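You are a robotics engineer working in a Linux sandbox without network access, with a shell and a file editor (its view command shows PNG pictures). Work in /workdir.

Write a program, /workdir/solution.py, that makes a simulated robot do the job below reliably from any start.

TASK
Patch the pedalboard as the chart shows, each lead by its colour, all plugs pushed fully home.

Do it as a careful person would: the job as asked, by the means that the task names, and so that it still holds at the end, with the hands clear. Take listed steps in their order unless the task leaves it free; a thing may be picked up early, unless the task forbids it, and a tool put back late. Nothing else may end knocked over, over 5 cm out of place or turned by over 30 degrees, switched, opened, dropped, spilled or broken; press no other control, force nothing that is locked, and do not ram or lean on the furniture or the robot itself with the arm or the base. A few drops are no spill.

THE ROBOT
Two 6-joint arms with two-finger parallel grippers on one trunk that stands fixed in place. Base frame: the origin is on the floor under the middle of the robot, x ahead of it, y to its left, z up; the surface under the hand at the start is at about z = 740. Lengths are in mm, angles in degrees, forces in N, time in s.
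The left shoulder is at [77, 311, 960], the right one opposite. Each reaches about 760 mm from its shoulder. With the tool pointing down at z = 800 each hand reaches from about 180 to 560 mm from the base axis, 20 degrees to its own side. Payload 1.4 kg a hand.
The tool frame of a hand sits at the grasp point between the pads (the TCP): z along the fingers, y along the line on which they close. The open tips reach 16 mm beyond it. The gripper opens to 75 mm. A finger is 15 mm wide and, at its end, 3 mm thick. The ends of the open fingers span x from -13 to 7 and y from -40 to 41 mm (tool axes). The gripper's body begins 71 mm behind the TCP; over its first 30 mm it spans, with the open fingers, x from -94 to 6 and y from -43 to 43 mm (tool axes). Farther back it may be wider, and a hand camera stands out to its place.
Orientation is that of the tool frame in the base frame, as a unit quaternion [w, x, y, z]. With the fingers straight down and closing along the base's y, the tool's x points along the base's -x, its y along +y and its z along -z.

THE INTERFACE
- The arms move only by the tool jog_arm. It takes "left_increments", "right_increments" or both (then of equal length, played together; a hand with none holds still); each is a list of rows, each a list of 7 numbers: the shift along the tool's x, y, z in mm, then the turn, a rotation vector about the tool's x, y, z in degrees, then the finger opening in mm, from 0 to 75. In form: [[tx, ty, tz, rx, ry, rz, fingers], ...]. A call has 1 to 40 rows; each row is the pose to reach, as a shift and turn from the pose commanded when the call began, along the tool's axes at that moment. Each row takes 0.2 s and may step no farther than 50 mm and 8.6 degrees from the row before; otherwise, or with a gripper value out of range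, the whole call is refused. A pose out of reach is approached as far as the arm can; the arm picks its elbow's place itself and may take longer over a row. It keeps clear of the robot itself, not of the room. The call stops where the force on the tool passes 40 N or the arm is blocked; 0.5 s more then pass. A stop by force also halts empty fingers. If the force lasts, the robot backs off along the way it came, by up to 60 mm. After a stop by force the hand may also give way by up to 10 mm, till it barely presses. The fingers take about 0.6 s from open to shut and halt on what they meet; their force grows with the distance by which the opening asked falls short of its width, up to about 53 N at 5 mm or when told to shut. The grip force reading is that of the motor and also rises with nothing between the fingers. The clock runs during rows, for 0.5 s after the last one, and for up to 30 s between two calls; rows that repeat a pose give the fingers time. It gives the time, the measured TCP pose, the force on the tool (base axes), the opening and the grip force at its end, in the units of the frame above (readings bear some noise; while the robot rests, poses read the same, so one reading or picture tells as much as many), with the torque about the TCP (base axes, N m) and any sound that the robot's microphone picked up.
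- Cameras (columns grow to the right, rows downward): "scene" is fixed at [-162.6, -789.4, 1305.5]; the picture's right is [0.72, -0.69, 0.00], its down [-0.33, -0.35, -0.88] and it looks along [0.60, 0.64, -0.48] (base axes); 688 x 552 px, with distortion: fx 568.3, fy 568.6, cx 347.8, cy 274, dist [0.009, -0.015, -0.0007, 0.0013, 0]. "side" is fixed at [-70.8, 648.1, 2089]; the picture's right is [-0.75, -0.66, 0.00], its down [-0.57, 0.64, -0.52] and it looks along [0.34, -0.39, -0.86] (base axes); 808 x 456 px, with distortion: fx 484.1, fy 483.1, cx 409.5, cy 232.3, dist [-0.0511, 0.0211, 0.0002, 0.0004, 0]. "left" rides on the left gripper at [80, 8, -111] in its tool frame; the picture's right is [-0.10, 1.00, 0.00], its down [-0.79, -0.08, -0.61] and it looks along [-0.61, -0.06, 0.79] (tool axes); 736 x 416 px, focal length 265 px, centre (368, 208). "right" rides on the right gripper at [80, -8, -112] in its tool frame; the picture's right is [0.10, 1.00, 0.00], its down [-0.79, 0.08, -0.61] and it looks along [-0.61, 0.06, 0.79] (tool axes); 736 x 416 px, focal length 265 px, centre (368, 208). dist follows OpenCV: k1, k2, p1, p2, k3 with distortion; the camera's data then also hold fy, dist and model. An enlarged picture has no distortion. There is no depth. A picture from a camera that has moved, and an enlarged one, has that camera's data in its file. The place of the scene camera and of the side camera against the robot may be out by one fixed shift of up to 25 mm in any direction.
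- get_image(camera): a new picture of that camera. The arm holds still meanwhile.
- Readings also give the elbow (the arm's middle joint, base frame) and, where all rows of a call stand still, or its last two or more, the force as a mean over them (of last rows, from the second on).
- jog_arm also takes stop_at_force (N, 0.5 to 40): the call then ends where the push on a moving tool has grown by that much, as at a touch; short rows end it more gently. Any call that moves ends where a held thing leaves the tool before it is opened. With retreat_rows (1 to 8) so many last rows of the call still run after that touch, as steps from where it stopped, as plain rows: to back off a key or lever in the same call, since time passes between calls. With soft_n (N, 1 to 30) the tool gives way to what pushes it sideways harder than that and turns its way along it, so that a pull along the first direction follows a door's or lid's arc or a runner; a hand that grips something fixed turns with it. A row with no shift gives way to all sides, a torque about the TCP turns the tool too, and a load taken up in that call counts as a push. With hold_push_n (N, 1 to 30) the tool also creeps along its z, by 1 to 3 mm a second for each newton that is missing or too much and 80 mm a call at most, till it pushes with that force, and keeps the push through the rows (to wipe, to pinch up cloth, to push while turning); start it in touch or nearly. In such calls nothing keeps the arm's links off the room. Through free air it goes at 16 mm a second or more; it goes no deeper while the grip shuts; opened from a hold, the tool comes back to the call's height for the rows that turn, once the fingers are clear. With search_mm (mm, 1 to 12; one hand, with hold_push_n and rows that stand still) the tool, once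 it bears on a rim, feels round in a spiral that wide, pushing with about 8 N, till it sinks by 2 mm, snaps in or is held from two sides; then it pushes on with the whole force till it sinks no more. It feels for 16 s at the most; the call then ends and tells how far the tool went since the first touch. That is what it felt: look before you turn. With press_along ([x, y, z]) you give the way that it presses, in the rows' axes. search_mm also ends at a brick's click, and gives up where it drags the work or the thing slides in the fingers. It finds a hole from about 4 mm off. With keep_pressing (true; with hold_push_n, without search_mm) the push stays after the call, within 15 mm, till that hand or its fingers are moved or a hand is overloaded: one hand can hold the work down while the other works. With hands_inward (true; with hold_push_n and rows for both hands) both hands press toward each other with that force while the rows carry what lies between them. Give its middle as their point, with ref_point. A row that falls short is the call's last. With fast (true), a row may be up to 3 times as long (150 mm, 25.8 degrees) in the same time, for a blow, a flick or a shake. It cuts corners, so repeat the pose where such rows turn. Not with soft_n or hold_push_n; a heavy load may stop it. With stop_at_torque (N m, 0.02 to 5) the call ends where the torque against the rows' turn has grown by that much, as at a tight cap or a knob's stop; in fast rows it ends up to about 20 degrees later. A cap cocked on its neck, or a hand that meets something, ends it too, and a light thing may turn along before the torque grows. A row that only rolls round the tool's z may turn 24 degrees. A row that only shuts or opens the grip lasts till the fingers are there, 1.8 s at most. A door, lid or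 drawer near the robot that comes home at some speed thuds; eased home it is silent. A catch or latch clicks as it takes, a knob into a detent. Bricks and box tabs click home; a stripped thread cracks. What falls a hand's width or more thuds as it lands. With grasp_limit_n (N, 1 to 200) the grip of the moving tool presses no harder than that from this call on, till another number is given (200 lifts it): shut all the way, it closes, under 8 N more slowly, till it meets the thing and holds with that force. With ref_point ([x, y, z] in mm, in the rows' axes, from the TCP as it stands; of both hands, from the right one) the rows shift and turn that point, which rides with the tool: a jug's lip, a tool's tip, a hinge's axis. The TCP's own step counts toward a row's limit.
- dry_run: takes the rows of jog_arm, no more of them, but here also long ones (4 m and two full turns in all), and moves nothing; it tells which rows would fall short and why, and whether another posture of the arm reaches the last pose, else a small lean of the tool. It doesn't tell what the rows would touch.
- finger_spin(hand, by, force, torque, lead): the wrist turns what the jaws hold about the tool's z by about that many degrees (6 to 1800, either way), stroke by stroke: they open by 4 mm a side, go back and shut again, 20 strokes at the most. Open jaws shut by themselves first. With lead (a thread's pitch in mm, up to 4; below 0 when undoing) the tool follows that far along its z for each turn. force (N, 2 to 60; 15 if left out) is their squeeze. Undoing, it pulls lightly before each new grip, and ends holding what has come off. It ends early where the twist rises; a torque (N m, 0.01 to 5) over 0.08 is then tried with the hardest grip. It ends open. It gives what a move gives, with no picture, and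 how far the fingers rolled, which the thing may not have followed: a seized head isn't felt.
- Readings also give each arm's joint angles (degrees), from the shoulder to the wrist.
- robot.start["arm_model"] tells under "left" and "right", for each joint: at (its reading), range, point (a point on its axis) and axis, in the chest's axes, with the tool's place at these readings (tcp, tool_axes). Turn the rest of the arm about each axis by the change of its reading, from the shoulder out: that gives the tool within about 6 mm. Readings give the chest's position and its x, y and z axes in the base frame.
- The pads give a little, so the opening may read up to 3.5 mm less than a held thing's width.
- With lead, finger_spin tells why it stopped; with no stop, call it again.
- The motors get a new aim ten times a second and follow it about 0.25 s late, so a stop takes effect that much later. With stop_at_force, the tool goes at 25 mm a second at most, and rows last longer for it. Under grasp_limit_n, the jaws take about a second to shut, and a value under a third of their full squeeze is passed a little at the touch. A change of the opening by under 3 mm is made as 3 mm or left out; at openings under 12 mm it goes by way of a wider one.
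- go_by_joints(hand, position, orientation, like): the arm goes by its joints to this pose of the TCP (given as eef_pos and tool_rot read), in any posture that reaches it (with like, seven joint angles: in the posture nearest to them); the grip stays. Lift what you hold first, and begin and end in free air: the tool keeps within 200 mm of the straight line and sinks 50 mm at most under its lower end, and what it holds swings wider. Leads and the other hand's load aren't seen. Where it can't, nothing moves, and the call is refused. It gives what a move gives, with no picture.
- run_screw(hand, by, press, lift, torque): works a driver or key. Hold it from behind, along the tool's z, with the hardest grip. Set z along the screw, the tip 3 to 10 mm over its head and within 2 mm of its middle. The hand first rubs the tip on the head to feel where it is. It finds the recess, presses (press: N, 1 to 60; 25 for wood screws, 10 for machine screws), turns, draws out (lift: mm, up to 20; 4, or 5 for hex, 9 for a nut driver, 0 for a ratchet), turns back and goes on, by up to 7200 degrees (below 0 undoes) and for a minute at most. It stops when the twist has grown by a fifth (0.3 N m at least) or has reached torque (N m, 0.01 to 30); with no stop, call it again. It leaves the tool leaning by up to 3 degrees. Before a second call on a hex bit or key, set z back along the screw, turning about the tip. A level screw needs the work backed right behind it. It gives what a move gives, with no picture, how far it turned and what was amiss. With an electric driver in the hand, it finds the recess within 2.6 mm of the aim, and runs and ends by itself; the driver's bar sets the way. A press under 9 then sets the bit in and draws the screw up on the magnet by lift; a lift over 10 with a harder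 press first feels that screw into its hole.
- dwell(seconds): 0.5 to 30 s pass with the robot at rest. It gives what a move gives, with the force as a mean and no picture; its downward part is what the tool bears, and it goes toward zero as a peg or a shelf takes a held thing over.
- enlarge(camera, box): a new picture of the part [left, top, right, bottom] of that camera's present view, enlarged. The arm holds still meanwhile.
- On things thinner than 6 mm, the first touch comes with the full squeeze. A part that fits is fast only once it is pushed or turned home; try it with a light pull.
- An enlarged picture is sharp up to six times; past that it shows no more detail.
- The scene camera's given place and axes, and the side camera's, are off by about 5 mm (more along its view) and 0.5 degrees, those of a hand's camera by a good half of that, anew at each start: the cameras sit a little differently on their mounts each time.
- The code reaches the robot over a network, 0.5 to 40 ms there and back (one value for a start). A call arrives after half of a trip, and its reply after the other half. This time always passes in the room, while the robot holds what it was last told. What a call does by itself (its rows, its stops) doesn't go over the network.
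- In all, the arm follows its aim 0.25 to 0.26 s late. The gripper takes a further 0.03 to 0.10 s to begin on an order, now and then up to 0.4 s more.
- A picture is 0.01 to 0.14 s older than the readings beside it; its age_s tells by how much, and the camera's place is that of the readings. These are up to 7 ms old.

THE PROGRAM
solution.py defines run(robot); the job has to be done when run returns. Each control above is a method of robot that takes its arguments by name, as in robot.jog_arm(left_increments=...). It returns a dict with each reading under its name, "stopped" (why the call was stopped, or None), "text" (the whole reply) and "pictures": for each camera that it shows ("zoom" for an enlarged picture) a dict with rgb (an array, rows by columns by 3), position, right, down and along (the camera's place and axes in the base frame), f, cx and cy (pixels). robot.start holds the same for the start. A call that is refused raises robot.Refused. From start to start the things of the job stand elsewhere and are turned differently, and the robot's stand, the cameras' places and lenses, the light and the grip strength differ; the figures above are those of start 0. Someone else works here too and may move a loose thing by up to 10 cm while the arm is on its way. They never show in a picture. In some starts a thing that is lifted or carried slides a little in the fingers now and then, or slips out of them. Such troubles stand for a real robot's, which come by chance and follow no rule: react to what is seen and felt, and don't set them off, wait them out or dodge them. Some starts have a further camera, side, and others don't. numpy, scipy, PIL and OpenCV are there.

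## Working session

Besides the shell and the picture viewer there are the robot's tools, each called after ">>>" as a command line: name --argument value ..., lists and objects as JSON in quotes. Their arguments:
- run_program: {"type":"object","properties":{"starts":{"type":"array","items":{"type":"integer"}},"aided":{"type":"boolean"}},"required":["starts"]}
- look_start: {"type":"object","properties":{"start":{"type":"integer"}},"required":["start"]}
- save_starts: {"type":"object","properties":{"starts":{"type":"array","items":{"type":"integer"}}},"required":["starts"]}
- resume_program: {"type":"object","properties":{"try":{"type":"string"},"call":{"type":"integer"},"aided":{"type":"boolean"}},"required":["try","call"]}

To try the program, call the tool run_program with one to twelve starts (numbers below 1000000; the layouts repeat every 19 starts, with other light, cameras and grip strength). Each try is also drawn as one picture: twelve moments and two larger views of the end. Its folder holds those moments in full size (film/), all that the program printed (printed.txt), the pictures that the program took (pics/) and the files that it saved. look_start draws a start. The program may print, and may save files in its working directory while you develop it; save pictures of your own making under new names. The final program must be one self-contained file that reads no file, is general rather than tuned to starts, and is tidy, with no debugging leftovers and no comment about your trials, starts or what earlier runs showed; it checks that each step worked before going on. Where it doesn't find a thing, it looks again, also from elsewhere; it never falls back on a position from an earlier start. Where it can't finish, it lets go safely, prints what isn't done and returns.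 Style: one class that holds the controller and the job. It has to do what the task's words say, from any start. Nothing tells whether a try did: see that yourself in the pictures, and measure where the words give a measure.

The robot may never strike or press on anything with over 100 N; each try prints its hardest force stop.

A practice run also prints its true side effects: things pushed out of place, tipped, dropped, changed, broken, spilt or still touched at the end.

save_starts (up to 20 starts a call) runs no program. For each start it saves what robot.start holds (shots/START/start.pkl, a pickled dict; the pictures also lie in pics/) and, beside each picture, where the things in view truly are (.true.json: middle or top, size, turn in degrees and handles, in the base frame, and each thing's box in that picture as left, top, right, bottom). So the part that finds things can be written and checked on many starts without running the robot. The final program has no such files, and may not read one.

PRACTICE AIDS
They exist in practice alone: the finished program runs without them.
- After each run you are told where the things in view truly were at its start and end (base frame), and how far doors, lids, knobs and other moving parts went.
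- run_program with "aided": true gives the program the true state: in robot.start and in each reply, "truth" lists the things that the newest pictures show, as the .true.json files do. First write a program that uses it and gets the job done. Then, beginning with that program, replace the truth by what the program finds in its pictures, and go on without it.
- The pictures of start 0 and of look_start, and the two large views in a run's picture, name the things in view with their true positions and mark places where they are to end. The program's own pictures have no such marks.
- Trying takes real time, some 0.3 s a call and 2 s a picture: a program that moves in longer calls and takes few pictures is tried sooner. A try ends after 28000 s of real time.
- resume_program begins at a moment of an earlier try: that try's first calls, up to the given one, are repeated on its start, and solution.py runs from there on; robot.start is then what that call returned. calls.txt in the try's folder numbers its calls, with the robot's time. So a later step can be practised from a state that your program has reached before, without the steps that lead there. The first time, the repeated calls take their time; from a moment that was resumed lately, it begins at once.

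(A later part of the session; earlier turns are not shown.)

View /workdir/tmp/a.jpg

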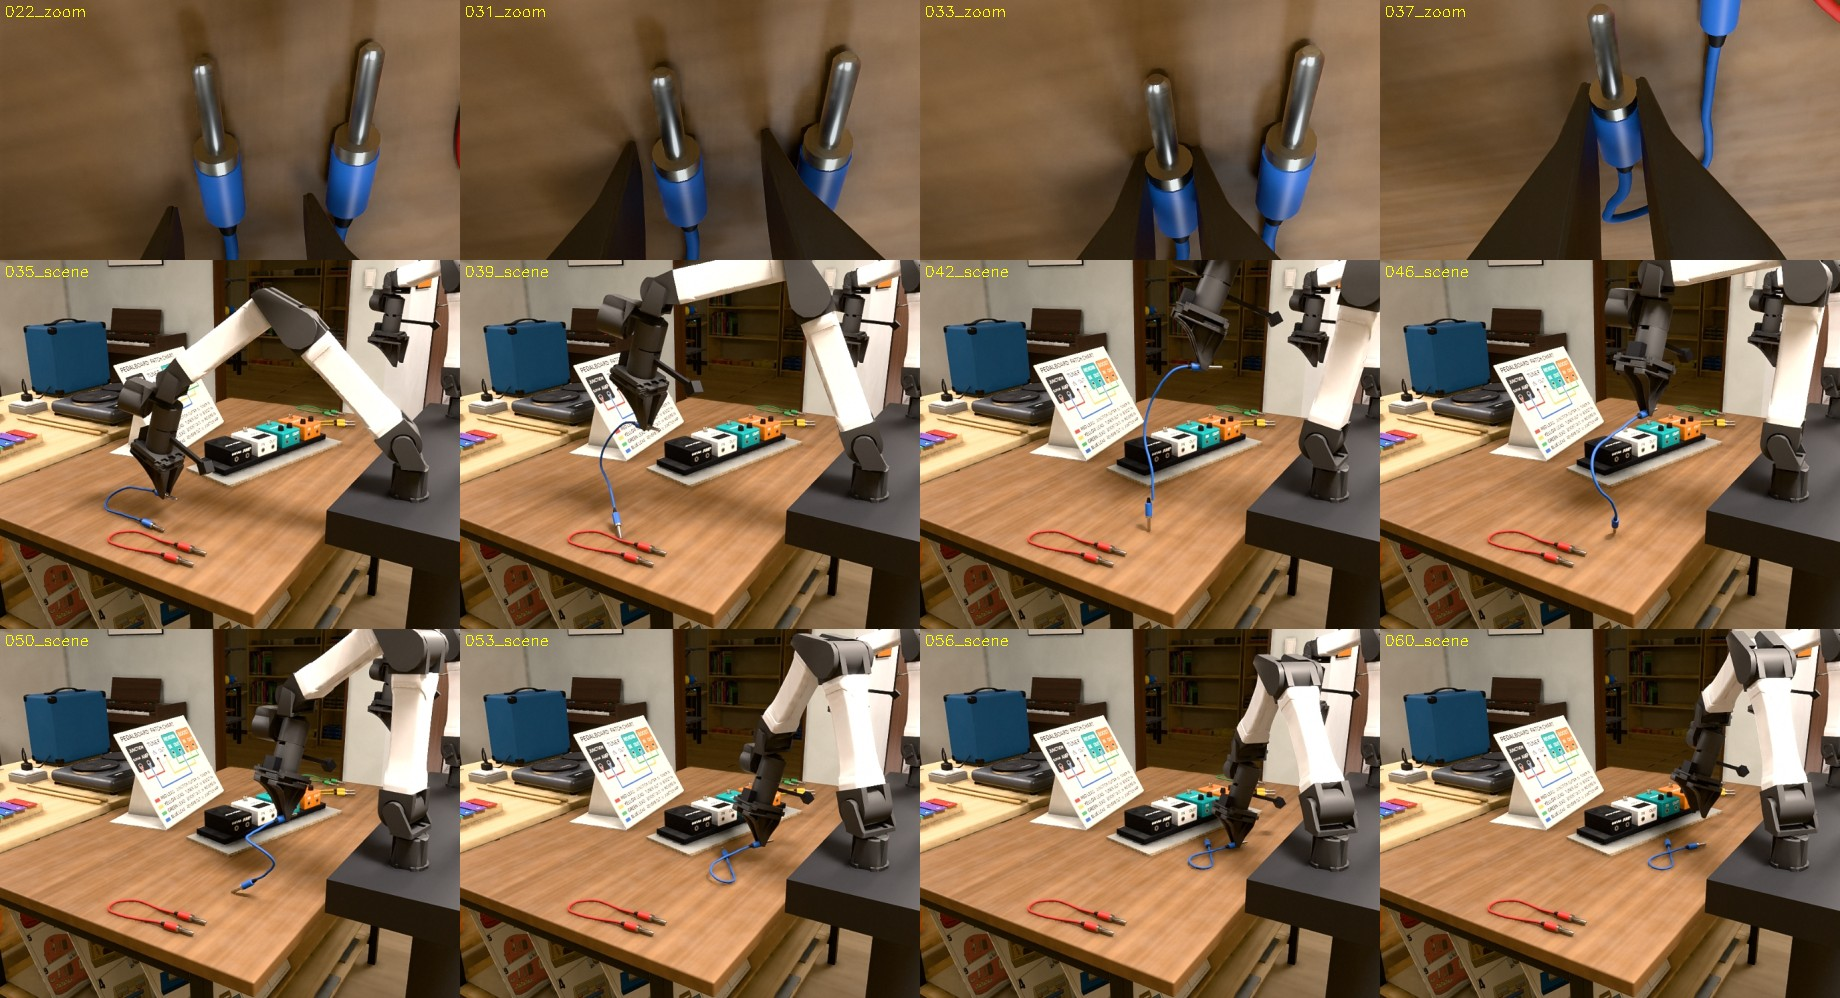

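```bash
cd /workdir; python3 - <<'E'
import cv2,numpy as np
a=cv2.imread('runs/007_start4/pics/031_zoom.png')[30:416,230:720]; b=cv2.imread('runs/007_start4/pics/037_zoom.png')[0:386,230:520]
cv2.imwrite('tmp/a.jpg',cv2.resize(np.hstack([a,b]),None,fx=2,fy=2,interpolation=cv2.INTER_CUBIC))
E
```

```text
(no output)
```

View /workdir/tmp/a.jpg

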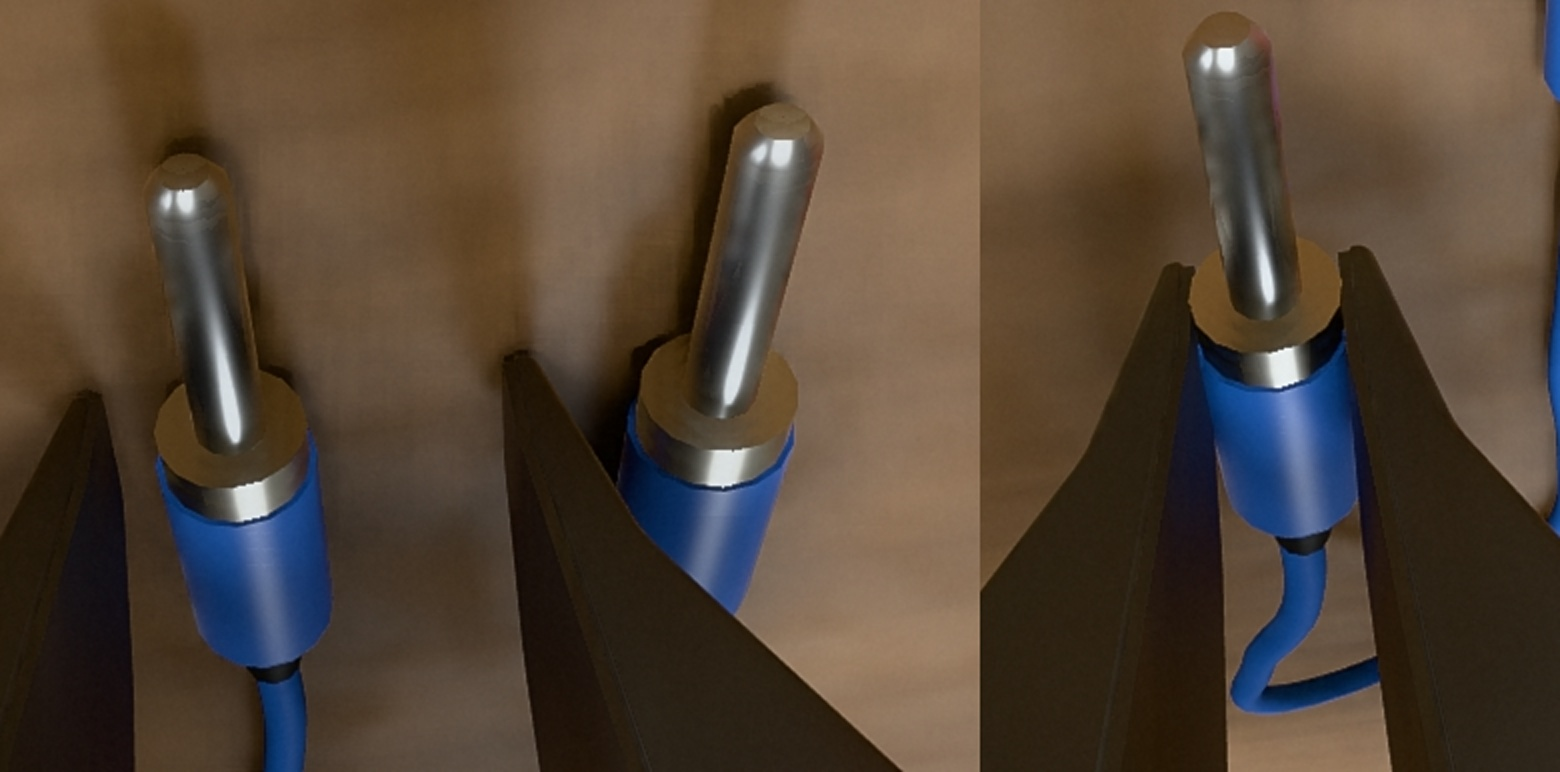

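```bash
cd /workdir && ls && ls src dev tmp runs && cat src/a_geom.py src/b_board.py
```

```text
__pycache__
dev
pics
runs
shots
solution.py
src
start0
tmp
dev:
__pycache__
base.py
bfit.py
build.sh
dbg.py
mont.py
sol.py

runs:
002_start0
003_start1
004_start1
005_start11
005_start14
005_start4
006_start4
007_start4

src:
a_geom.py
b_board.py
d_const.py
e_class.py

tmp:
a.jpg
a.png
a.py
ba.pkl
ba.py
ba2.pkl
ba2.py
err.pkl
err.py
err2.py
err3.py
exp.py
iktest.py
m_left_0.jpg
m_left_1.jpg
m_left_2.jpg
m_right_0.jpg
m_right_1.jpg
m_right_2.jpg
m_scene_0.jpg
m_scene_1.jpg
m_scene_2.jpg
m_side_0.jpg
m_side_1.jpg
m_side_2.jpg
mont.py
tab.py
"""Patches a pedalboard as its chart shows, with two soft arms that are guided by their hand cameras."""
from types import SimpleNamespace as Record

import cv2
import numpy as np
from scipy.optimize import least_squares
from scipy.spatial.transform import Rotation

HANDS = ("left", "right")
SIDE = {"left": 1, "right": -1}
JOINTS = [0, 1, 3, 4, 5, 6]  # the entries of a joint reading that move
UP = np.array([0.0, 0.0, 1.0])
TABLE = 740.0


# ---------------------------------------------------------------- geometry

def unit(v):
    return v / (np.linalg.norm(v, axis=-1, keepdims=True) + 1e-12)


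def turn(vector):
    """Rotation matrix of a rotation vector in degrees."""
    return cv2.Rodrigues(np.radians(np.asarray(vector, float)))[0]


def turn_of(matrix):
    return np.degrees(Rotation.from_matrix(matrix).as_rotvec())


def wrap(angle):
    return (angle + 180.0) % 360.0 - 180.0


def heading(v):
    return np.degrees(np.arctan2(v[1], v[0]))


def toward(yaw):
    return np.array([np.cos(np.radians(yaw)), np.sin(np.radians(yaw)), 0.0])


def tool_axes(yaw, lean, bank=0.0):
    """A tool that points down, leans its fingers toward yaw, and has its camera behind them."""
    return turn([0, 0, yaw]) @ turn([bank, 0, 0]) @ turn([0, -lean, 0]) @ np.diag([-1.0, 1.0, -1.0])


def forward(arm, q, jacobian=False):
    """Place and axes of the tool at joint angles q; on request also their change per degree."""
    axes, shift, lines, points = np.eye(3), np.zeros(3), [], []
    for axis, point, angle in zip(arm.axes, arm.points, q - arm.zero):
        lines.append(axes @ axis)
        points.append(axes @ point + shift)
        step = turn(axis * angle)
        shift = shift + axes @ (point - step @ point)
        axes = axes @ step
    place, axes = axes @ arm.tcp + shift, axes @ arm.tool
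    if not jacobian:
        return place, axes
    lines = np.array(lines)
    return place, axes, np.vstack([np.radians(np.cross(lines, place - np.array(points))).T, lines.T])


def inverse(arm, place, axes, margin=0.0):
    """Joint angles, elbow up, that put the tool there and keep a margin to the limits; or None."""
    wrist = place - axes @ arm.wrist - arm.points[0]
    swing = heading(wrist) * arm.axes[0, 2]
    weight = np.array([1, 1, 1, 3, 3, 3.0])
    q = np.array([swing, 25, 90, 50, 90, 0.0])
    q[5] = np.clip(np.sign(arm.axes[5, 2]) * wrap(heading(axes[:, 1]) - 90 - heading(wrist)), -110, 110)
    for _ in range(25):
        now, now_axes, jac = forward(arm, q, True)
        miss = np.r_[place - now, turn_of(axes @ now_axes.T)]
        if np.abs(miss).max() < 0.01:
            room = np.minimum(q - arm.limits[:, 0], arm.limits[:, 1] - q)
            return q if room.min() >= margin and q[2] >= 25 + margin else None
        jac = jac * weight[:, None]
        step = np.linalg.solve(jac.T @ jac + 0.01 * np.eye(6), jac.T @ (miss * weight))
        q = np.clip(q + step * min(1.0, 25 / np.abs(step).max()), arm.limits[:, 0], arm.limits[:, 1])
    return None


# ---------------------------------------------------------------- cameras

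def project(view, points):
    local = (points - view.place) @ view.axes
    return view.f * local[..., :2] / np.maximum(local[..., 2:], 1.0) + view.centre


def rays(view, pixels):
    flat = (np.asarray(pixels, float) - view.centre) / view.f
    return np.concatenate([flat, np.ones(flat.shape[:-1] + (1,))], -1) @ view.axes.T


def on_level(view, pixels, z):
    """Where the rays through these pixels meet the level plane z."""
    ray = rays(view, pixels)
    return view.place + ray * (z - view.place[2]) / np.minimum(ray[..., 2:], -1e-3)


def placed(view, place, axes):
    return Record(**{**vars(view), "place": place, "axes": axes})


def nudged(view, step, pivot):
    spin = turn(step[:3])
    return placed(view, pivot + spin @ (view.place - pivot) + step[3:6], spin @ view.axes)


def sample(image, pixels):
    grid = pixels.reshape(len(pixels), -1, 2).astype(np.float32)
    found = cv2.remap(image, grid, None, cv2.INTER_LINEAR, borderMode=cv2.BORDER_REPLICATE)
    return found.reshape(pixels.shape[:-1] + image.shape[2:])


def inside(view, pixels, border=3):
    height, width = view.rgb.shape[:2]
    return ((pixels > border) & (pixels < [width - 1 - border, height - 1 - border])).all(-1)


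# ---------------------------------------------------------------- edges

def find_edges(view, points, tangents, outward, tints, reach, floor=5.0):
    """Searches across each model edge point for the step where its tint falls off outward.

    Returns the indices of the points that were found, their pixels and the search directions.
    """
    if len(points) == 0:
        return np.zeros(0, int), np.zeros((0, 2)), np.zeros((0, 2))
    at = project(view, points)
    along = unit(project(view, points + 0.2 * tangents) - at)
    across = np.c_[-along[:, 1], along[:, 0]]
    across *= np.sign(((project(view, points + 0.2 * outward) - at) * across).sum(1))[:, None]
    steps = np.arange(-reach - 1.5, reach + 1.51, 0.5)
    line = at[:, None] + across[:, None] * steps[None, :, None]
    profile = sum(sample(view.rgb, line + along[:, None] * side) for side in (-1, 0, 1)) / 3
    profile = (profile * tints[:, None]).sum(2)
    fall = profile[:, :-2] - profile[:, 2:]
    fall = (fall[:, :-2] + fall[:, 1:-1] + fall[:, 2:]) / 3
    peak = (fall[:, 1:-1] * (1 - 0.5 * (steps[3:-3] / reach) ** 2)).argmax(1) + 1
    before, best, after = (fall[np.arange(len(at)), peak + k] for k in (-1, 0, 1))
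    offset = steps[peak + 2] + 0.25 * (before - after) / np.minimum(before - 2 * best + after, -1e-6)
    found = np.flatnonzero((best > floor) & (best >= before) & (best >= after))
    return found, (at + across * offset[:, None])[found], across[found]


def robust_step(residual, start, prior, scale, rounds=4):
    """Minimises outlier-proof pixel residuals plus a Gaussian prior about zero.

    Returns the solution, its information matrix and the residuals.
    """
    x = np.array(start, float)
    for _ in range(rounds):
        miss = residual(x)
        jac = np.array([(residual(x + step) - miss) / 0.01 for step in 0.01 * np.eye(len(x))]).T
        weight = 1 / (1 + (miss / scale) ** 2) / (3 * scale) ** 2
        information = (jac * weight[:, None]).T @ jac + prior
        x = x - np.linalg.solve(information, jac.T @ (weight * miss) + prior @ x)
    return x, information, residual(x)


# ---------------------------------------------------------------- the pedalboard
# Its frame: x into the jacks, y to the left, z up from the table.

PEDALS = ("junction", "tuner", "reverb", "boost")
JACK_NAMES = ("junction guitar", "junction amp", "tuner in", "tuner out",
              "reverb in", "reverb out", "boost in", "boost out")
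JACKS = np.array([[-54.3, y + side, 47.0] for y in (150, 50, -50, -150) for side in (20, -20)])
BOXES = [(np.array([-54, y - 39, 29.0]), np.array([54, y + 39, 75.1]), 4.0) for y in (150, 50, -50, -150)]
BOXES += [(np.array([-56, -215, 12.5]), np.array([56, 215, 29.3]), 3.5),
          (np.array([-100, -240, 0.0]), np.array([70, 240, 9.0]), 0.0)]
PLATE, WORK_BOARD, WOOD, HOLE, DISPLAY, NUT = range(4, 10)
SHADES = np.array([[25, 25, 28], [225, 225, 225], [20, 150, 155], [230, 120, 20], [20, 20, 22],
                   [160, 162, 160], [150, 105, 65], [15, 15, 15], [30, 30, 30], [130, 125, 115]], float)


def cast(origin, directions):
    """For each ray, the box of the board that it meets first (or WOOD) and how far along."""
    hits = []
    directions = np.where(np.abs(directions) < 1e-9, 1e-9, directions)
    for low, high, radius in BOXES:
        a, b = (low + 0.3 * radius - origin) / directions, (high - 0.3 * radius - origin) / directions
        near, far = np.minimum(a, b).max(1), np.maximum(a, b).min(1)
        hits.append(np.where((near < far) & (near > 0), near, np.inf))
    hits = np.array(hits + [np.full(len(directions), 1e6)])
    return hits.argmin(0), hits.min(0)


def board_outline(eye):
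    """Points on the board's edges as seen from eye: place, tangent, outward direction and part."""
    rows, axes = [], np.eye(3)

    def add(points, tangent, outward, part):
        rows.append(np.hstack(np.broadcast_arrays(points, tangent, outward) + (np.full((len(points), 1), part),)))

    for part, (low, high, radius) in enumerate(BOXES):
        for a, b, c in ((0, 1, 2), (1, 2, 0), (2, 0, 1)):
            count = ((12, 10, 5), (12, 40, 0), (16, 44, 0))[max(0, part - 3)][a]
            for sb, sc in ((-1, -1), (-1, 1), (1, -1), (1, 1)) if count else ():
                points = np.zeros((count, 3))
                points[:, a] = np.linspace(low[a] + radius + 3, high[a] - radius - 3, count)
                points[:, b] = high[b] - radius if sb > 0 else low[b] + radius
                points[:, c] = high[c] - radius if sc > 0 else low[c] + radius
                out = unit(np.cross(axes[a], points[0] - eye))
                out *= np.sign(out[b] * sb + out[c] * sc)
                if part == WORK_BOARD and points[0, 2] > 0:
                    add(points, axes[a], axes[b] * sb if b != 2 else axes[c] * sc, part)
                elif part != WORK_BOARD and min(out[b] * sb, out[c] * sc) > 0.02:
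                    add(points + radius * out, axes[a], out, part)
    angles = np.arange(12) * np.pi / 6
    ring = np.c_[0 * angles, np.cos(angles), np.sin(angles)]
    for jack in JACKS if eye[0] < -90 else ():
        add(jack + 3.3 * ring, np.cross(ring, axes[0]), ring, HOLE)
    for side, x in ((-1, -42.7), (1, -14.1)):
        y = 50 + 25.8 * side
        add(np.linspace([-40, y, 75.4], [-17, y, 75.4], 6), axes[0], side * axes[1], DISPLAY)
        add(np.linspace([x, 27, 75.4], [x, 73, 75.4], 8), axes[1], side * axes[0], DISPLAY)
    rows = np.vstack(rows)
    return rows[:, :3], rows[:, 3:6], rows[:, 6:9], rows[:, 9].astype(int)


def board_edges(view, reach, hidden):
    """Matches the visible outline of the board; returns points, pixels, normals and the number sought."""
    points, tangents, outward, parts = board_outline(view.place)
    at, sight = project(view, points), points - view.place
    distance = np.linalg.norm(sight, axis=1)
    seen = inside(view, at) & (sight @ view.axes[:, 2] > 30) & (sample(hidden, at[None])[0] == 0)
    seen &= (1 - cast(view.place, sight)[1]) * distance < np.where(parts <= PLATE, 6, 1)
    aside = unit(np.cross(sight, tangents))
    aside *= (np.sign((aside * outward).sum(1)) * np.maximum(1.5, 2.5 * distance / view.f))[:, None]
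    beyond, within = cast(view.place, sight + aside)[0], cast(view.place, sight - aside)[0]
    seen &= ((parts > WOOD) | (within == parts)) & ((parts > PLATE) | (beyond != parts))
    beyond = np.select([parts == HOLE, parts == DISPLAY, parts == WORK_BOARD], [NUT, 1, WOOD], beyond)
    tints = SHADES[parts] - SHADES[beyond]
    seen &= np.linalg.norm(tints, axis=1) > 75
    tints = unit(tints)
    tints[parts == WORK_BOARD] = [-0.55, 0, 0.83]
    found, pixels, normals = find_edges(view, points[seen], tangents[seen], outward[seen], tints[seen], reach)
    return points[seen][found], pixels, normals, int(seen.sum())


def hsv_of(rgb, blur=0.8):
    smooth = cv2.GaussianBlur(rgb.astype(np.float32), (0, 0), blur) / 255
    return cv2.split(cv2.cvtColor(smooth, cv2.COLOR_RGB2HSV))


def pedal_masks(rgb):
    """Pixels in the colours of the four pedals, in their order."""
    hue, sat, val = hsv_of(rgb)
    return (val < 0.24, (sat < 0.2) & (val > 0.6), (hue > 160) & (hue < 195) & (sat > 0.47) & (val > 0.22),
            (hue > 12) & (hue < 38) & (sat > 0.72) & (val > 0.35))


def board_shift(view, hidden, span):
    """The turn of the camera, within span pixels, that lays the model's pedals on their colours."""
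    height, width = view.rgb.shape[:2]
    grid = np.stack(np.meshgrid(np.arange(0, width, 2), np.arange(0, height, 2)), -1)
    parts = cast(view.place, rays(view, grid.reshape(-1, 2)))[0].reshape(grid.shape[:2])
    if not (parts < PLATE).any():
        return np.zeros(3)
    score = 0
    for part, mask in enumerate(pedal_masks(view.rgb)):
        votes = np.where(hidden > 0, 0, mask - 0.3)[::2, ::2].astype(np.float32)
        shape = (parts == part) | ((parts == PLATE) & (part == 0))
        score = score + cv2.matchTemplate(np.pad(votes, span // 2), shape.astype(np.float32), cv2.TM_CCORR) \
            * (0.4 if part == 0 else 1)
    shift = (np.array(np.unravel_index(score.argmax(), score.shape))[::-1] - span // 2) * 2
    middle = grid[parts < PLATE].mean(0)
    return np.degrees(np.cross(unit(rays(view, middle + shift)), unit(rays(view, middle))))


def fit_board(view, pivot, covariance, hidden):
    """Corrects a view (in the board's frame) whose error about pivot has that covariance.

    Returns the correction, its covariance, and how many edge points agree of how many sought.
    """
    prior = np.linalg.inv(covariance)
    distance = np.linalg.norm(pivot - view.place)
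    doubt = view.f * np.sqrt(np.trace(covariance[3:, 3:])) / distance + 100 * np.radians(
        np.sqrt(np.trace(covariance[:3, :3])))
    step, information, agree, sought = np.zeros(6), prior, 0, 0
    if doubt > 9:
        spin = board_shift(view, hidden, 2 * int(min(2 * doubt, 90) / 2))
        step = np.r_[spin, view.place - pivot - turn(spin) @ (view.place - pivot)]
    for reach in (12, 9, 6, 4, 2.5, 2.5)[0 if doubt > 9 else 2:]:
        points, pixels, normals, sought = board_edges(nudged(view, step, pivot), reach, hidden)
        if len(points) < 12:
            return step, covariance, 0, sought
        step, information, miss = robust_step(
            lambda x: ((project(nudged(view, x, pivot), points) - pixels) * normals).sum(1),
            step, prior, max(0.45, reach / 6))
        agree = int((np.abs(miss) < 0.9).sum())
    return step, np.linalg.inv(information), agree, sought
```

```bash
cd /workdir && cat src/d_const.py src/e_class.py dev/dbg.py dev/build.sh tmp/exp.py
```

```text
DRIFT = 0.35
FINGER = np.array([[7, 0, 16], [7, 3, 16], [-2, 0, 16], [-2, 3, 16], [7, 0, -60], [7, 22, -60], [7, 8, -12],
                   [-74, 0, -60], [-74, 36, -60], [7, 25, -45.0]])
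PALM = np.array([[x, y, z] for x in (8, -94) for y in (-66, 66) for z in (-61, -110.0)])


def view_of(picture):
    axes = Rotation.from_matrix(np.array([picture[name] for name in ("right", "down", "along")]).T).as_matrix()
    return Record(rgb=picture["rgb"].astype(np.float32), place=np.array(picture["position"], float), axes=axes,
                  f=picture["f"], centre=np.array([picture["cx"], picture["cy"]]) - 0.5)


class Patcher:
    """The controller of both arms, and the job."""

    def __init__(self, robot):
        self.robot = robot
        self.reading = dict(robot.start)
        self.arms = {hand: self.describe_arm(hand, 18 * n) for n, hand in enumerate(HANDS)}
        # One filter holds, for each arm, the joints' offsets, their drift with posture and their play,
        # and then the board's x, y, z and yaw.
        self.state = np.r_[np.tile(np.r_[np.zeros(12), np.full(6, 0.13)], 2), 0, 0, TABLE, 0]
        spread = np.r_[1.2, 1.5, 1.5, 3, 2.5, 3, np.full(6, DRIFT), np.full(6, 0.08)]
        self.covariance = np.diag(np.r_[spread, spread, 25, 25, 3, 5] ** 2)

    # ------------------------------------------------------------ readings and the true pose

    def describe_arm(self, hand, slot):
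        start = self.robot.start
        model, chest = start["arm_model"][hand], np.array(start["chest position"])
        frame = np.array(start["chest axes"]).T
        arm = Record(hand=hand, slot=slot, zero=np.array(model["at"])[JOINTS], limits=np.array(model["range"])[JOINTS],
                     points=np.array(model["point"])[JOINTS] @ frame.T + chest,
                     axes=unit(np.array(model["axis"])[JOINTS] @ frame.T), tcp=frame @ model["tcp"] + chest,
                     tool=Rotation.from_matrix(frame @ np.array(model["tool_axes"]).T).as_matrix())
        crossing = arm.points[5] + arm.axes[5] * (arm.axes[5] @ (arm.points[4] - arm.points[5]))
        arm.wrist = arm.tool.T @ (arm.tcp - crossing)
        arm.q, arm.order, arm.play = arm.zero.copy(), arm.zero.copy(), np.zeros(6)
        arm.opening = float(np.clip(start[hand + "_gripper_width"], 0, 75))
        arm.friction = np.array([0.4, 1.1, 1.0, 1.8, 1.4, 1.4])
        arm.doubt = np.array([np.diag([0.3 * f, 0.4 * f]) ** 2 for f in arm.friction])
        picture = start["pictures"].get(hand) or self.robot.get_image(camera=hand)["pictures"][hand]
        view = view_of(picture)
        arm.eye, arm.gaze = arm.tool.T @ (view.place - arm.tcp), arm.tool.T @ view.axes
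        arm.lens = Record(f=view.f, centre=view.centre, size=np.array(view.rgb.shape[1::-1]))
        return arm

    def note(self, reply):
        """Takes in the readings of a reply."""
        self.reading.update(reply)
        for hand, arm in self.arms.items():
            q = np.array(self.reading[hand + "_joint angles"])[JOINTS]
            place, _, jac = forward(arm, q, True)
            miss = self.reading[hand + "_eef_pos"] - place
            q = q + np.linalg.solve(jac[:3].T @ jac[:3] + 9 * np.eye(6), jac[:3].T @ miss)
            travel = np.where(np.abs(q - arm.q) > 0.12, q - arm.q, 0)
            arm.play = np.clip(arm.play + travel / 0.25, -1, 1)
            keep = np.exp(-np.abs(travel) / 60 - np.abs(travel).sum() / 400)
            drift = np.arange(6, 12) + arm.slot
            self.state[drift] *= keep
            self.covariance[drift] *= keep[:, None]
            self.covariance[:, drift] *= keep
            self.covariance[drift, drift] += (1 - keep ** 2) * DRIFT ** 2
            arm.q = q
        return reply

    def joint_error(self, arm, state=None, play=None):
        offset, drift, slack = (self.state if state is None else state)[arm.slot:arm.slot + 18].reshape(3, 6)
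        return offset + drift - slack * (arm.play if play is None else play)

    def pose(self, arm, state=None):
        """The best estimate of where the tool truly is."""
        return forward(arm, arm.q + self.joint_error(arm, state))

    def board_frame(self, state=None):
        x, y, z, yaw = (self.state if state is None else state)[-4:]
        return np.array([x, y, z]), turn([0, 0, yaw])

    def width(self, arm):
        return self.reading[arm.hand + "_gripper_width"]

    def force(self, arm):
        return np.array(self.reading[arm.hand + "_contact_force"])

    # ------------------------------------------------------------ looking

    def in_tool(self, arm, view=None):
        """A view of this hand's camera, in the tool's frame."""
        return placed(view or arm.lens, arm.eye, arm.gaze)

    def in_world(self, arm, view=None, state=None):
        place, axes = self.pose(arm, state)
        return placed(view or arm.lens, place + axes @ arm.eye, axes @ arm.gaze)

    def in_board(self, arm, view=None, state=None):
        origin, axes = self.board_frame(state)
        view = self.in_world(arm, view, state)
        return placed(view, (view.place - origin) @ axes, axes.T @ view.axes)

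    def look(self, arm, middle=None, zoom=1.0):
        """A new picture of the hand's camera, whole or enlarged about a pixel."""
        if middle is None:
            picture = self.robot.get_image(camera=arm.hand)["pictures"][arm.hand]
        else:
            half = arm.lens.size / zoom / 2
            middle = np.clip(middle, half, arm.lens.size - half)
            box = [int(round(edge)) for edge in np.r_[middle - half, middle + half]]
            picture = self.robot.enlarge(camera=arm.hand, box=box)["pictures"]["zoom"]
        return self.in_world(arm, view_of(picture))

    def own_fingers(self, arm, view, margin=2.5):
        """Mask of what the gripper hides in a view of its camera."""
        view, half = self.in_tool(arm, view), self.width(arm) / 2
        mask = np.zeros(view.rgb.shape[:2], np.uint8)
        for solid in [(FINGER + [0, half, 0]) * [1, side, 1] for side in (-1, 1)] + [PALM]:
            cv2.fillConvexPoly(mask, cv2.convexHull(np.round(project(view, solid)).astype(np.int32)), 1)
        size = 2 * int(margin * view.f / 140) + 1
        return cv2.dilate(mask, np.ones((size, size), np.uint8))

    def sight_board(self, arm, view):
        """Improves the filter with a view of the board; tells whether the board was recognised."""
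        seen = self.in_board(arm, view)
        pivot = np.array([-40, np.clip(seen.place[1], -150, 150), 45])
        change = np.zeros((6, len(self.state)))
        for n in np.r_[arm.slot:arm.slot + 18, -4:0]:
            other = self.in_board(arm, view, self.state + 0.01 * np.eye(len(self.state))[n])
            spin = other.axes @ seen.axes.T
            change[:, n] = np.r_[turn_of(spin), other.place - pivot - spin @ (seen.place - pivot)] / 0.01
        before = change @ self.covariance @ change.T + np.diag([0.08] * 3 + [0.2] * 3) ** 2
        step, after, agree, sought = fit_board(seen, pivot, before, self.own_fingers(arm, view))
        self.trace("board", view=nudged(seen, step, pivot), step=step, agree=agree, sought=sought, sd=np.sqrt(np.diag(after)))
        if agree < max(30, 0.45 * sought):
            return False
        gain = self.covariance @ change.T @ np.linalg.inv(before)
        self.state = self.state + gain @ step
        self.covariance = self.covariance - gain @ (before - after) @ gain.T
        return True

    # ------------------------------------------------------------ moving

    def send(self, arm, orders, **options):
        """Plays a list of joint orders as rows; tells whether they all ran."""
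        while len(orders):
            place, axes = forward(arm, arm.order)
            rows = []
            for order in orders[:40]:
                there, there_axes = forward(arm, order)
                spin = turn_of(axes.T @ there_axes)
                if np.linalg.norm(spin) > 120:
                    break
                rows.append([float(v) for v in np.r_[(there - place) @ axes, spin, arm.opening]])
            reply = self.note(self.robot.jog_arm(**{arm.hand + "_increments": rows}, **options))
            arm.order, orders = np.array(orders[len(rows) - 1]), orders[len(rows):]
            if reply["stopped"]:
                self.trace("stop", text=reply["stopped"])
                arm.order = arm.q.copy()
                arm.doubt[:, 0, 0] += arm.friction ** 2
                return False
        return True

    def follow(self, arm, path, pace=25.0, rest=0, load=0.0, **options):
        """Moves through joint readings; each order leads by the joint's friction, which is learnt on the way."""
        start, orders, order = arm.q.copy(), [], arm.order
        lead, last = np.clip((arm.order - arm.q) / arm.friction, -1, 1), arm.q
        for q in path:
            lead = np.where(np.abs(q - last) > 0.06, np.sign(q - last), 0.7 * lead)
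            goal = q + lead * arm.friction + load
            (a, a_axes), (b, b_axes) = forward(arm, order), forward(arm, goal)
            count = int(max(np.linalg.norm(b - a) / pace, np.linalg.norm(turn_of(a_axes.T @ b_axes)) / min(7, pace / 2))) + 1
            orders += list(np.linspace(order, goal, count + 1)[1:])
            order, before, last = goal, last, q
        if not self.send(arm, orders + [order] * rest, **options):
            return False
        if not np.any(load):
            self.learn_friction(arm, np.where(np.abs(last - before) > 0.06, lead, 0), arm.q - start, last - arm.q)
        return True

    @staticmethod
    def learn_friction(arm, lead, moved, short):
        """A small filter for each joint: how far the order is out of step, and how wide the friction band is."""
        for n in np.flatnonzero(lead):
            if abs(moved[n]) < 0.08 and short[n] * lead[n] < 0:
                continue
            row = np.array([1, lead[n]])
            doubt = arm.doubt[n] + np.diag([0.03, 0.07]) ** 2 * arm.friction[n] ** 2
            noise = arm.friction[n] * (0.25 if abs(moved[n]) > 4 else 0.1)
            gain = doubt @ row / (row @ doubt @ row + noise ** 2)
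            step = gain * np.clip(arm.order[n] - arm.q[n] - lead[n] * arm.friction[n], -4, 4)
            arm.order[n] -= step[0]
            arm.friction[n] = np.clip(arm.friction[n] + step[1], 0.1, 6)
            arm.doubt[n] = doubt - np.outer(gain, row @ doubt)

    def joints_for(self, arm, place, axes, margin=1.0):
        """The joint readings at which the tool truly has that pose, or None."""
        q = inverse(arm, place, axes)
        if q is None:
            return None
        q = q - self.joint_error(arm, play=0)
        q = q - self.joint_error(arm, play=np.clip(arm.play + (q - arm.q) / 0.4, -1, 1)) + self.joint_error(arm, play=0)
        room = np.minimum(q - arm.limits[:, 0], arm.limits[:, 1] - q) - arm.friction
        return q if room.min() >= margin else None

    def line(self, arm, place, axes, spacing=20.0):
        """Joint readings along a straight move of the tool, or None."""
        here, here_axes = self.pose(arm)
        spin = turn_of(axes @ here_axes.T)
        count = int(max(np.linalg.norm(place - here) / spacing, np.linalg.norm(spin) / 6)) + 1
        path = [self.joints_for(arm, here + (place - here) * s, turn(spin * s) @ here_axes, -1.0)
                for s in np.linspace(0, 1, count + 1)[1:]]
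        return None if any(q is None for q in path) else path

    def move(self, arm, place, axes=None, pace=20.0, **options):
        path = self.line(arm, np.asarray(place, float), self.pose(arm)[1] if axes is None else axes, pace * 0.9)
        return path is not None and self.follow(arm, path, pace, **options)

    def settle(self, arm, place, axes, tolerance=0.7, point=np.zeros(3), tries=6):
        """Corrects the pose until a point of the tool is within tolerance of its goal; returns the miss."""
        goal = place + axes @ point
        for attempt in range(tries + 1):
            here, here_axes, jac = forward(arm, arm.q + self.joint_error(arm), True)
            miss, spin = goal - here - here_axes @ point, turn_of(axes @ here_axes.T)
            if attempt == tries or (np.linalg.norm(miss) < tolerance and np.linalg.norm(spin) < 1 + tolerance):
                break
            jac[:3] += np.radians(np.cross(jac[3:].T, here_axes @ point)).T
            weight = np.array([1, 1, 1, 0.6, 0.6, 0.6])
            jac = jac * weight[:, None]
            step = np.linalg.solve(jac.T @ jac + np.diag([1, 3, 3, 0.2, 0.2, 0.1]), jac.T @ (np.r_[miss, spin] * weight))
            if not self.follow(arm, [arm.q + step], pace=12):
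                break
        self.trace("settle", tries=attempt, miss=miss, spin=spin)
        return np.linalg.norm(miss)

    def grip(self, arm, opening):
        arm.opening = float(opening)
        self.send(arm, [arm.order] * 3)

    def trace(self, tag, **data):
        pass
import pickle, time, glob, os
class Debug(Patcher):
    def __init__(s,robot):
        s.tr=[]; s.out=open('log.txt','w'); s.truth=robot.start.get('truth'); s.calls=0
        class Proxy:
            start=robot.start; Refused=robot.Refused
            def __getattr__(p,name):
                def f(**k):
                    r=getattr(robot,name)(**k); s.calls+=1
                    if r.get('truth') is not None: s.truth=r['truth']
                    return r
                return f
        super().__init__(Proxy())
    def say(s,*a):
        with np.printoptions(precision=2,suppress=True,linewidth=220): print(f'[{s.calls}]',*a,file=s.out,flush=True)
    def trace(s,tag,**d):
        d2={k:(Record(**{a:b for a,b in vars(v).items() if a!='rgb'}) if isinstance(v,Record) else v) for k,v in d.items()}
        s.tr.append(dict(tag=tag,call=s.calls,t=s.reading['t'],truth=s.truth,state=s.state.copy(),arms={h:dict(q=a.q.copy(),order=a.order.copy(),play=a.play.copy(),friction=a.friction.copy(),eye=a.eye.copy(),gaze=a.gaze.copy(),w=s.width(a),pose=s.pose(a)) for h,a in s.arms.items()},**d2))
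        with np.printoptions(precision=2,suppress=True,linewidth=220):
            s.say(tag,' '.join(f'{k}={round(float(v),2) if isinstance(v,(float,np.floating)) else v}' for k,v in d.items() if not isinstance(v,Record) and not k.startswith('_')))
    def look(s,arm,*a,**k):
        v=super().look(arm,*a,**k); s.trace('look',hand=arm.hand,view=v); return v
    def save(s): pickle.dump(s.tr,open('trace.pkl','wb'))
#!/bin/bash
# build.sh [experiment file]
cd /workdir
cat src/*.py > dev/sol.py
if [ -n "$1" ]; then cat dev/sol.py dev/dbg.py "$1" > solution.py; else cp dev/sol.py solution.py; fi
python3 -m py_compile solution.py
def run(robot):
    d=Debug(robot)
    try: job(d,robot)
    finally: d.save()
def job(d,robot):
    b=[t for t in d.truth if t['name']=='pedalboard'][0]
    d.state[-4:]=[*b['centre'][:2],740,b['yaw']+90]; d.covariance[-4:,-4:]=np.diag([.3,.3,.3,.3])**2
    P=sorted([t for t in d.truth if t['name']=='blue patch plug'],key=lambda t:t['centre'][1])[0]
    L,R=d.arms['left'],d.arms['right']
    def joint(a,p,ax): d.follow(a,list(np.linspace(a.q,d.joints_for(a,np.array(p,float),ax),6)[1:]),pace=35)
    def film(tag):
        for cam in('scene','side'): d.robot.get_image(camera=cam)
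        d.say(tag,[(t['name'][:6],t['centre'],t.get('yaw'),t.get('tilt')) for t in d.truth if t['name']=='blue patch plug'])
    joint(R,[280,-480,980],tool_axes(0,5))
    d.grip(L,0)
    for p,yaw,lean in[([350,100,900],0,15),([380,250,860],-40,25),([350,0,860],0,30)]:
        joint(L,p,tool_axes(yaw,lean)); d.sight_board(L,d.look(L))
    d.say(d.state[:18])
    c=np.array(P['centre']); pin=toward(P['yaw']-90); g=c-pin*12
    ax=tool_axes(P['yaw']+90,20); d.grip(L,36)
    joint(L,[330,250,900],ax)
    joint(L,g+[0,0,80],ax); d.look(L); d.move(L,g+[0,0,35],ax); d.settle(L,g+[0,0,35],ax)
    mid=lambda X:project(d.in_world(L),X)
    d.look(L,mid(c),3)
    d.move(L,g+[0,0,10],ax,pace=8); d.settle(L,g+[0,0,10],ax); d.look(L,mid(c),3); d.say(d.force(L))
    d.grip(L,0); d.say('w',d.width(L),d.reading['left_grip_force'],d.force(L)); d.look(L,mid(c),3)
    d.move(L,g+[0,0,60],ax); film('lift60'); d.look(L,[368,200],3)
    d.move(L,g+[-60,0,220],ax); film('lift220')
    joint(L,[330,300,1080],tool_axes(40,25)); film('high'); d.look(L)
    joint(L,[330,330,1000],tool_axes(85,20)); film('high2'); d.look(L)
    d.move(L,[330,250,900],tool_axes(70,20)); film('down')
    d.move(L,[330,150,800],tool_axes(60,20)); film('down')
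    d.move(L,[330,50,760]); film('down'); d.grip(L,36); d.move(L,[330,50,850]); film('rel'); d.look(L)
```

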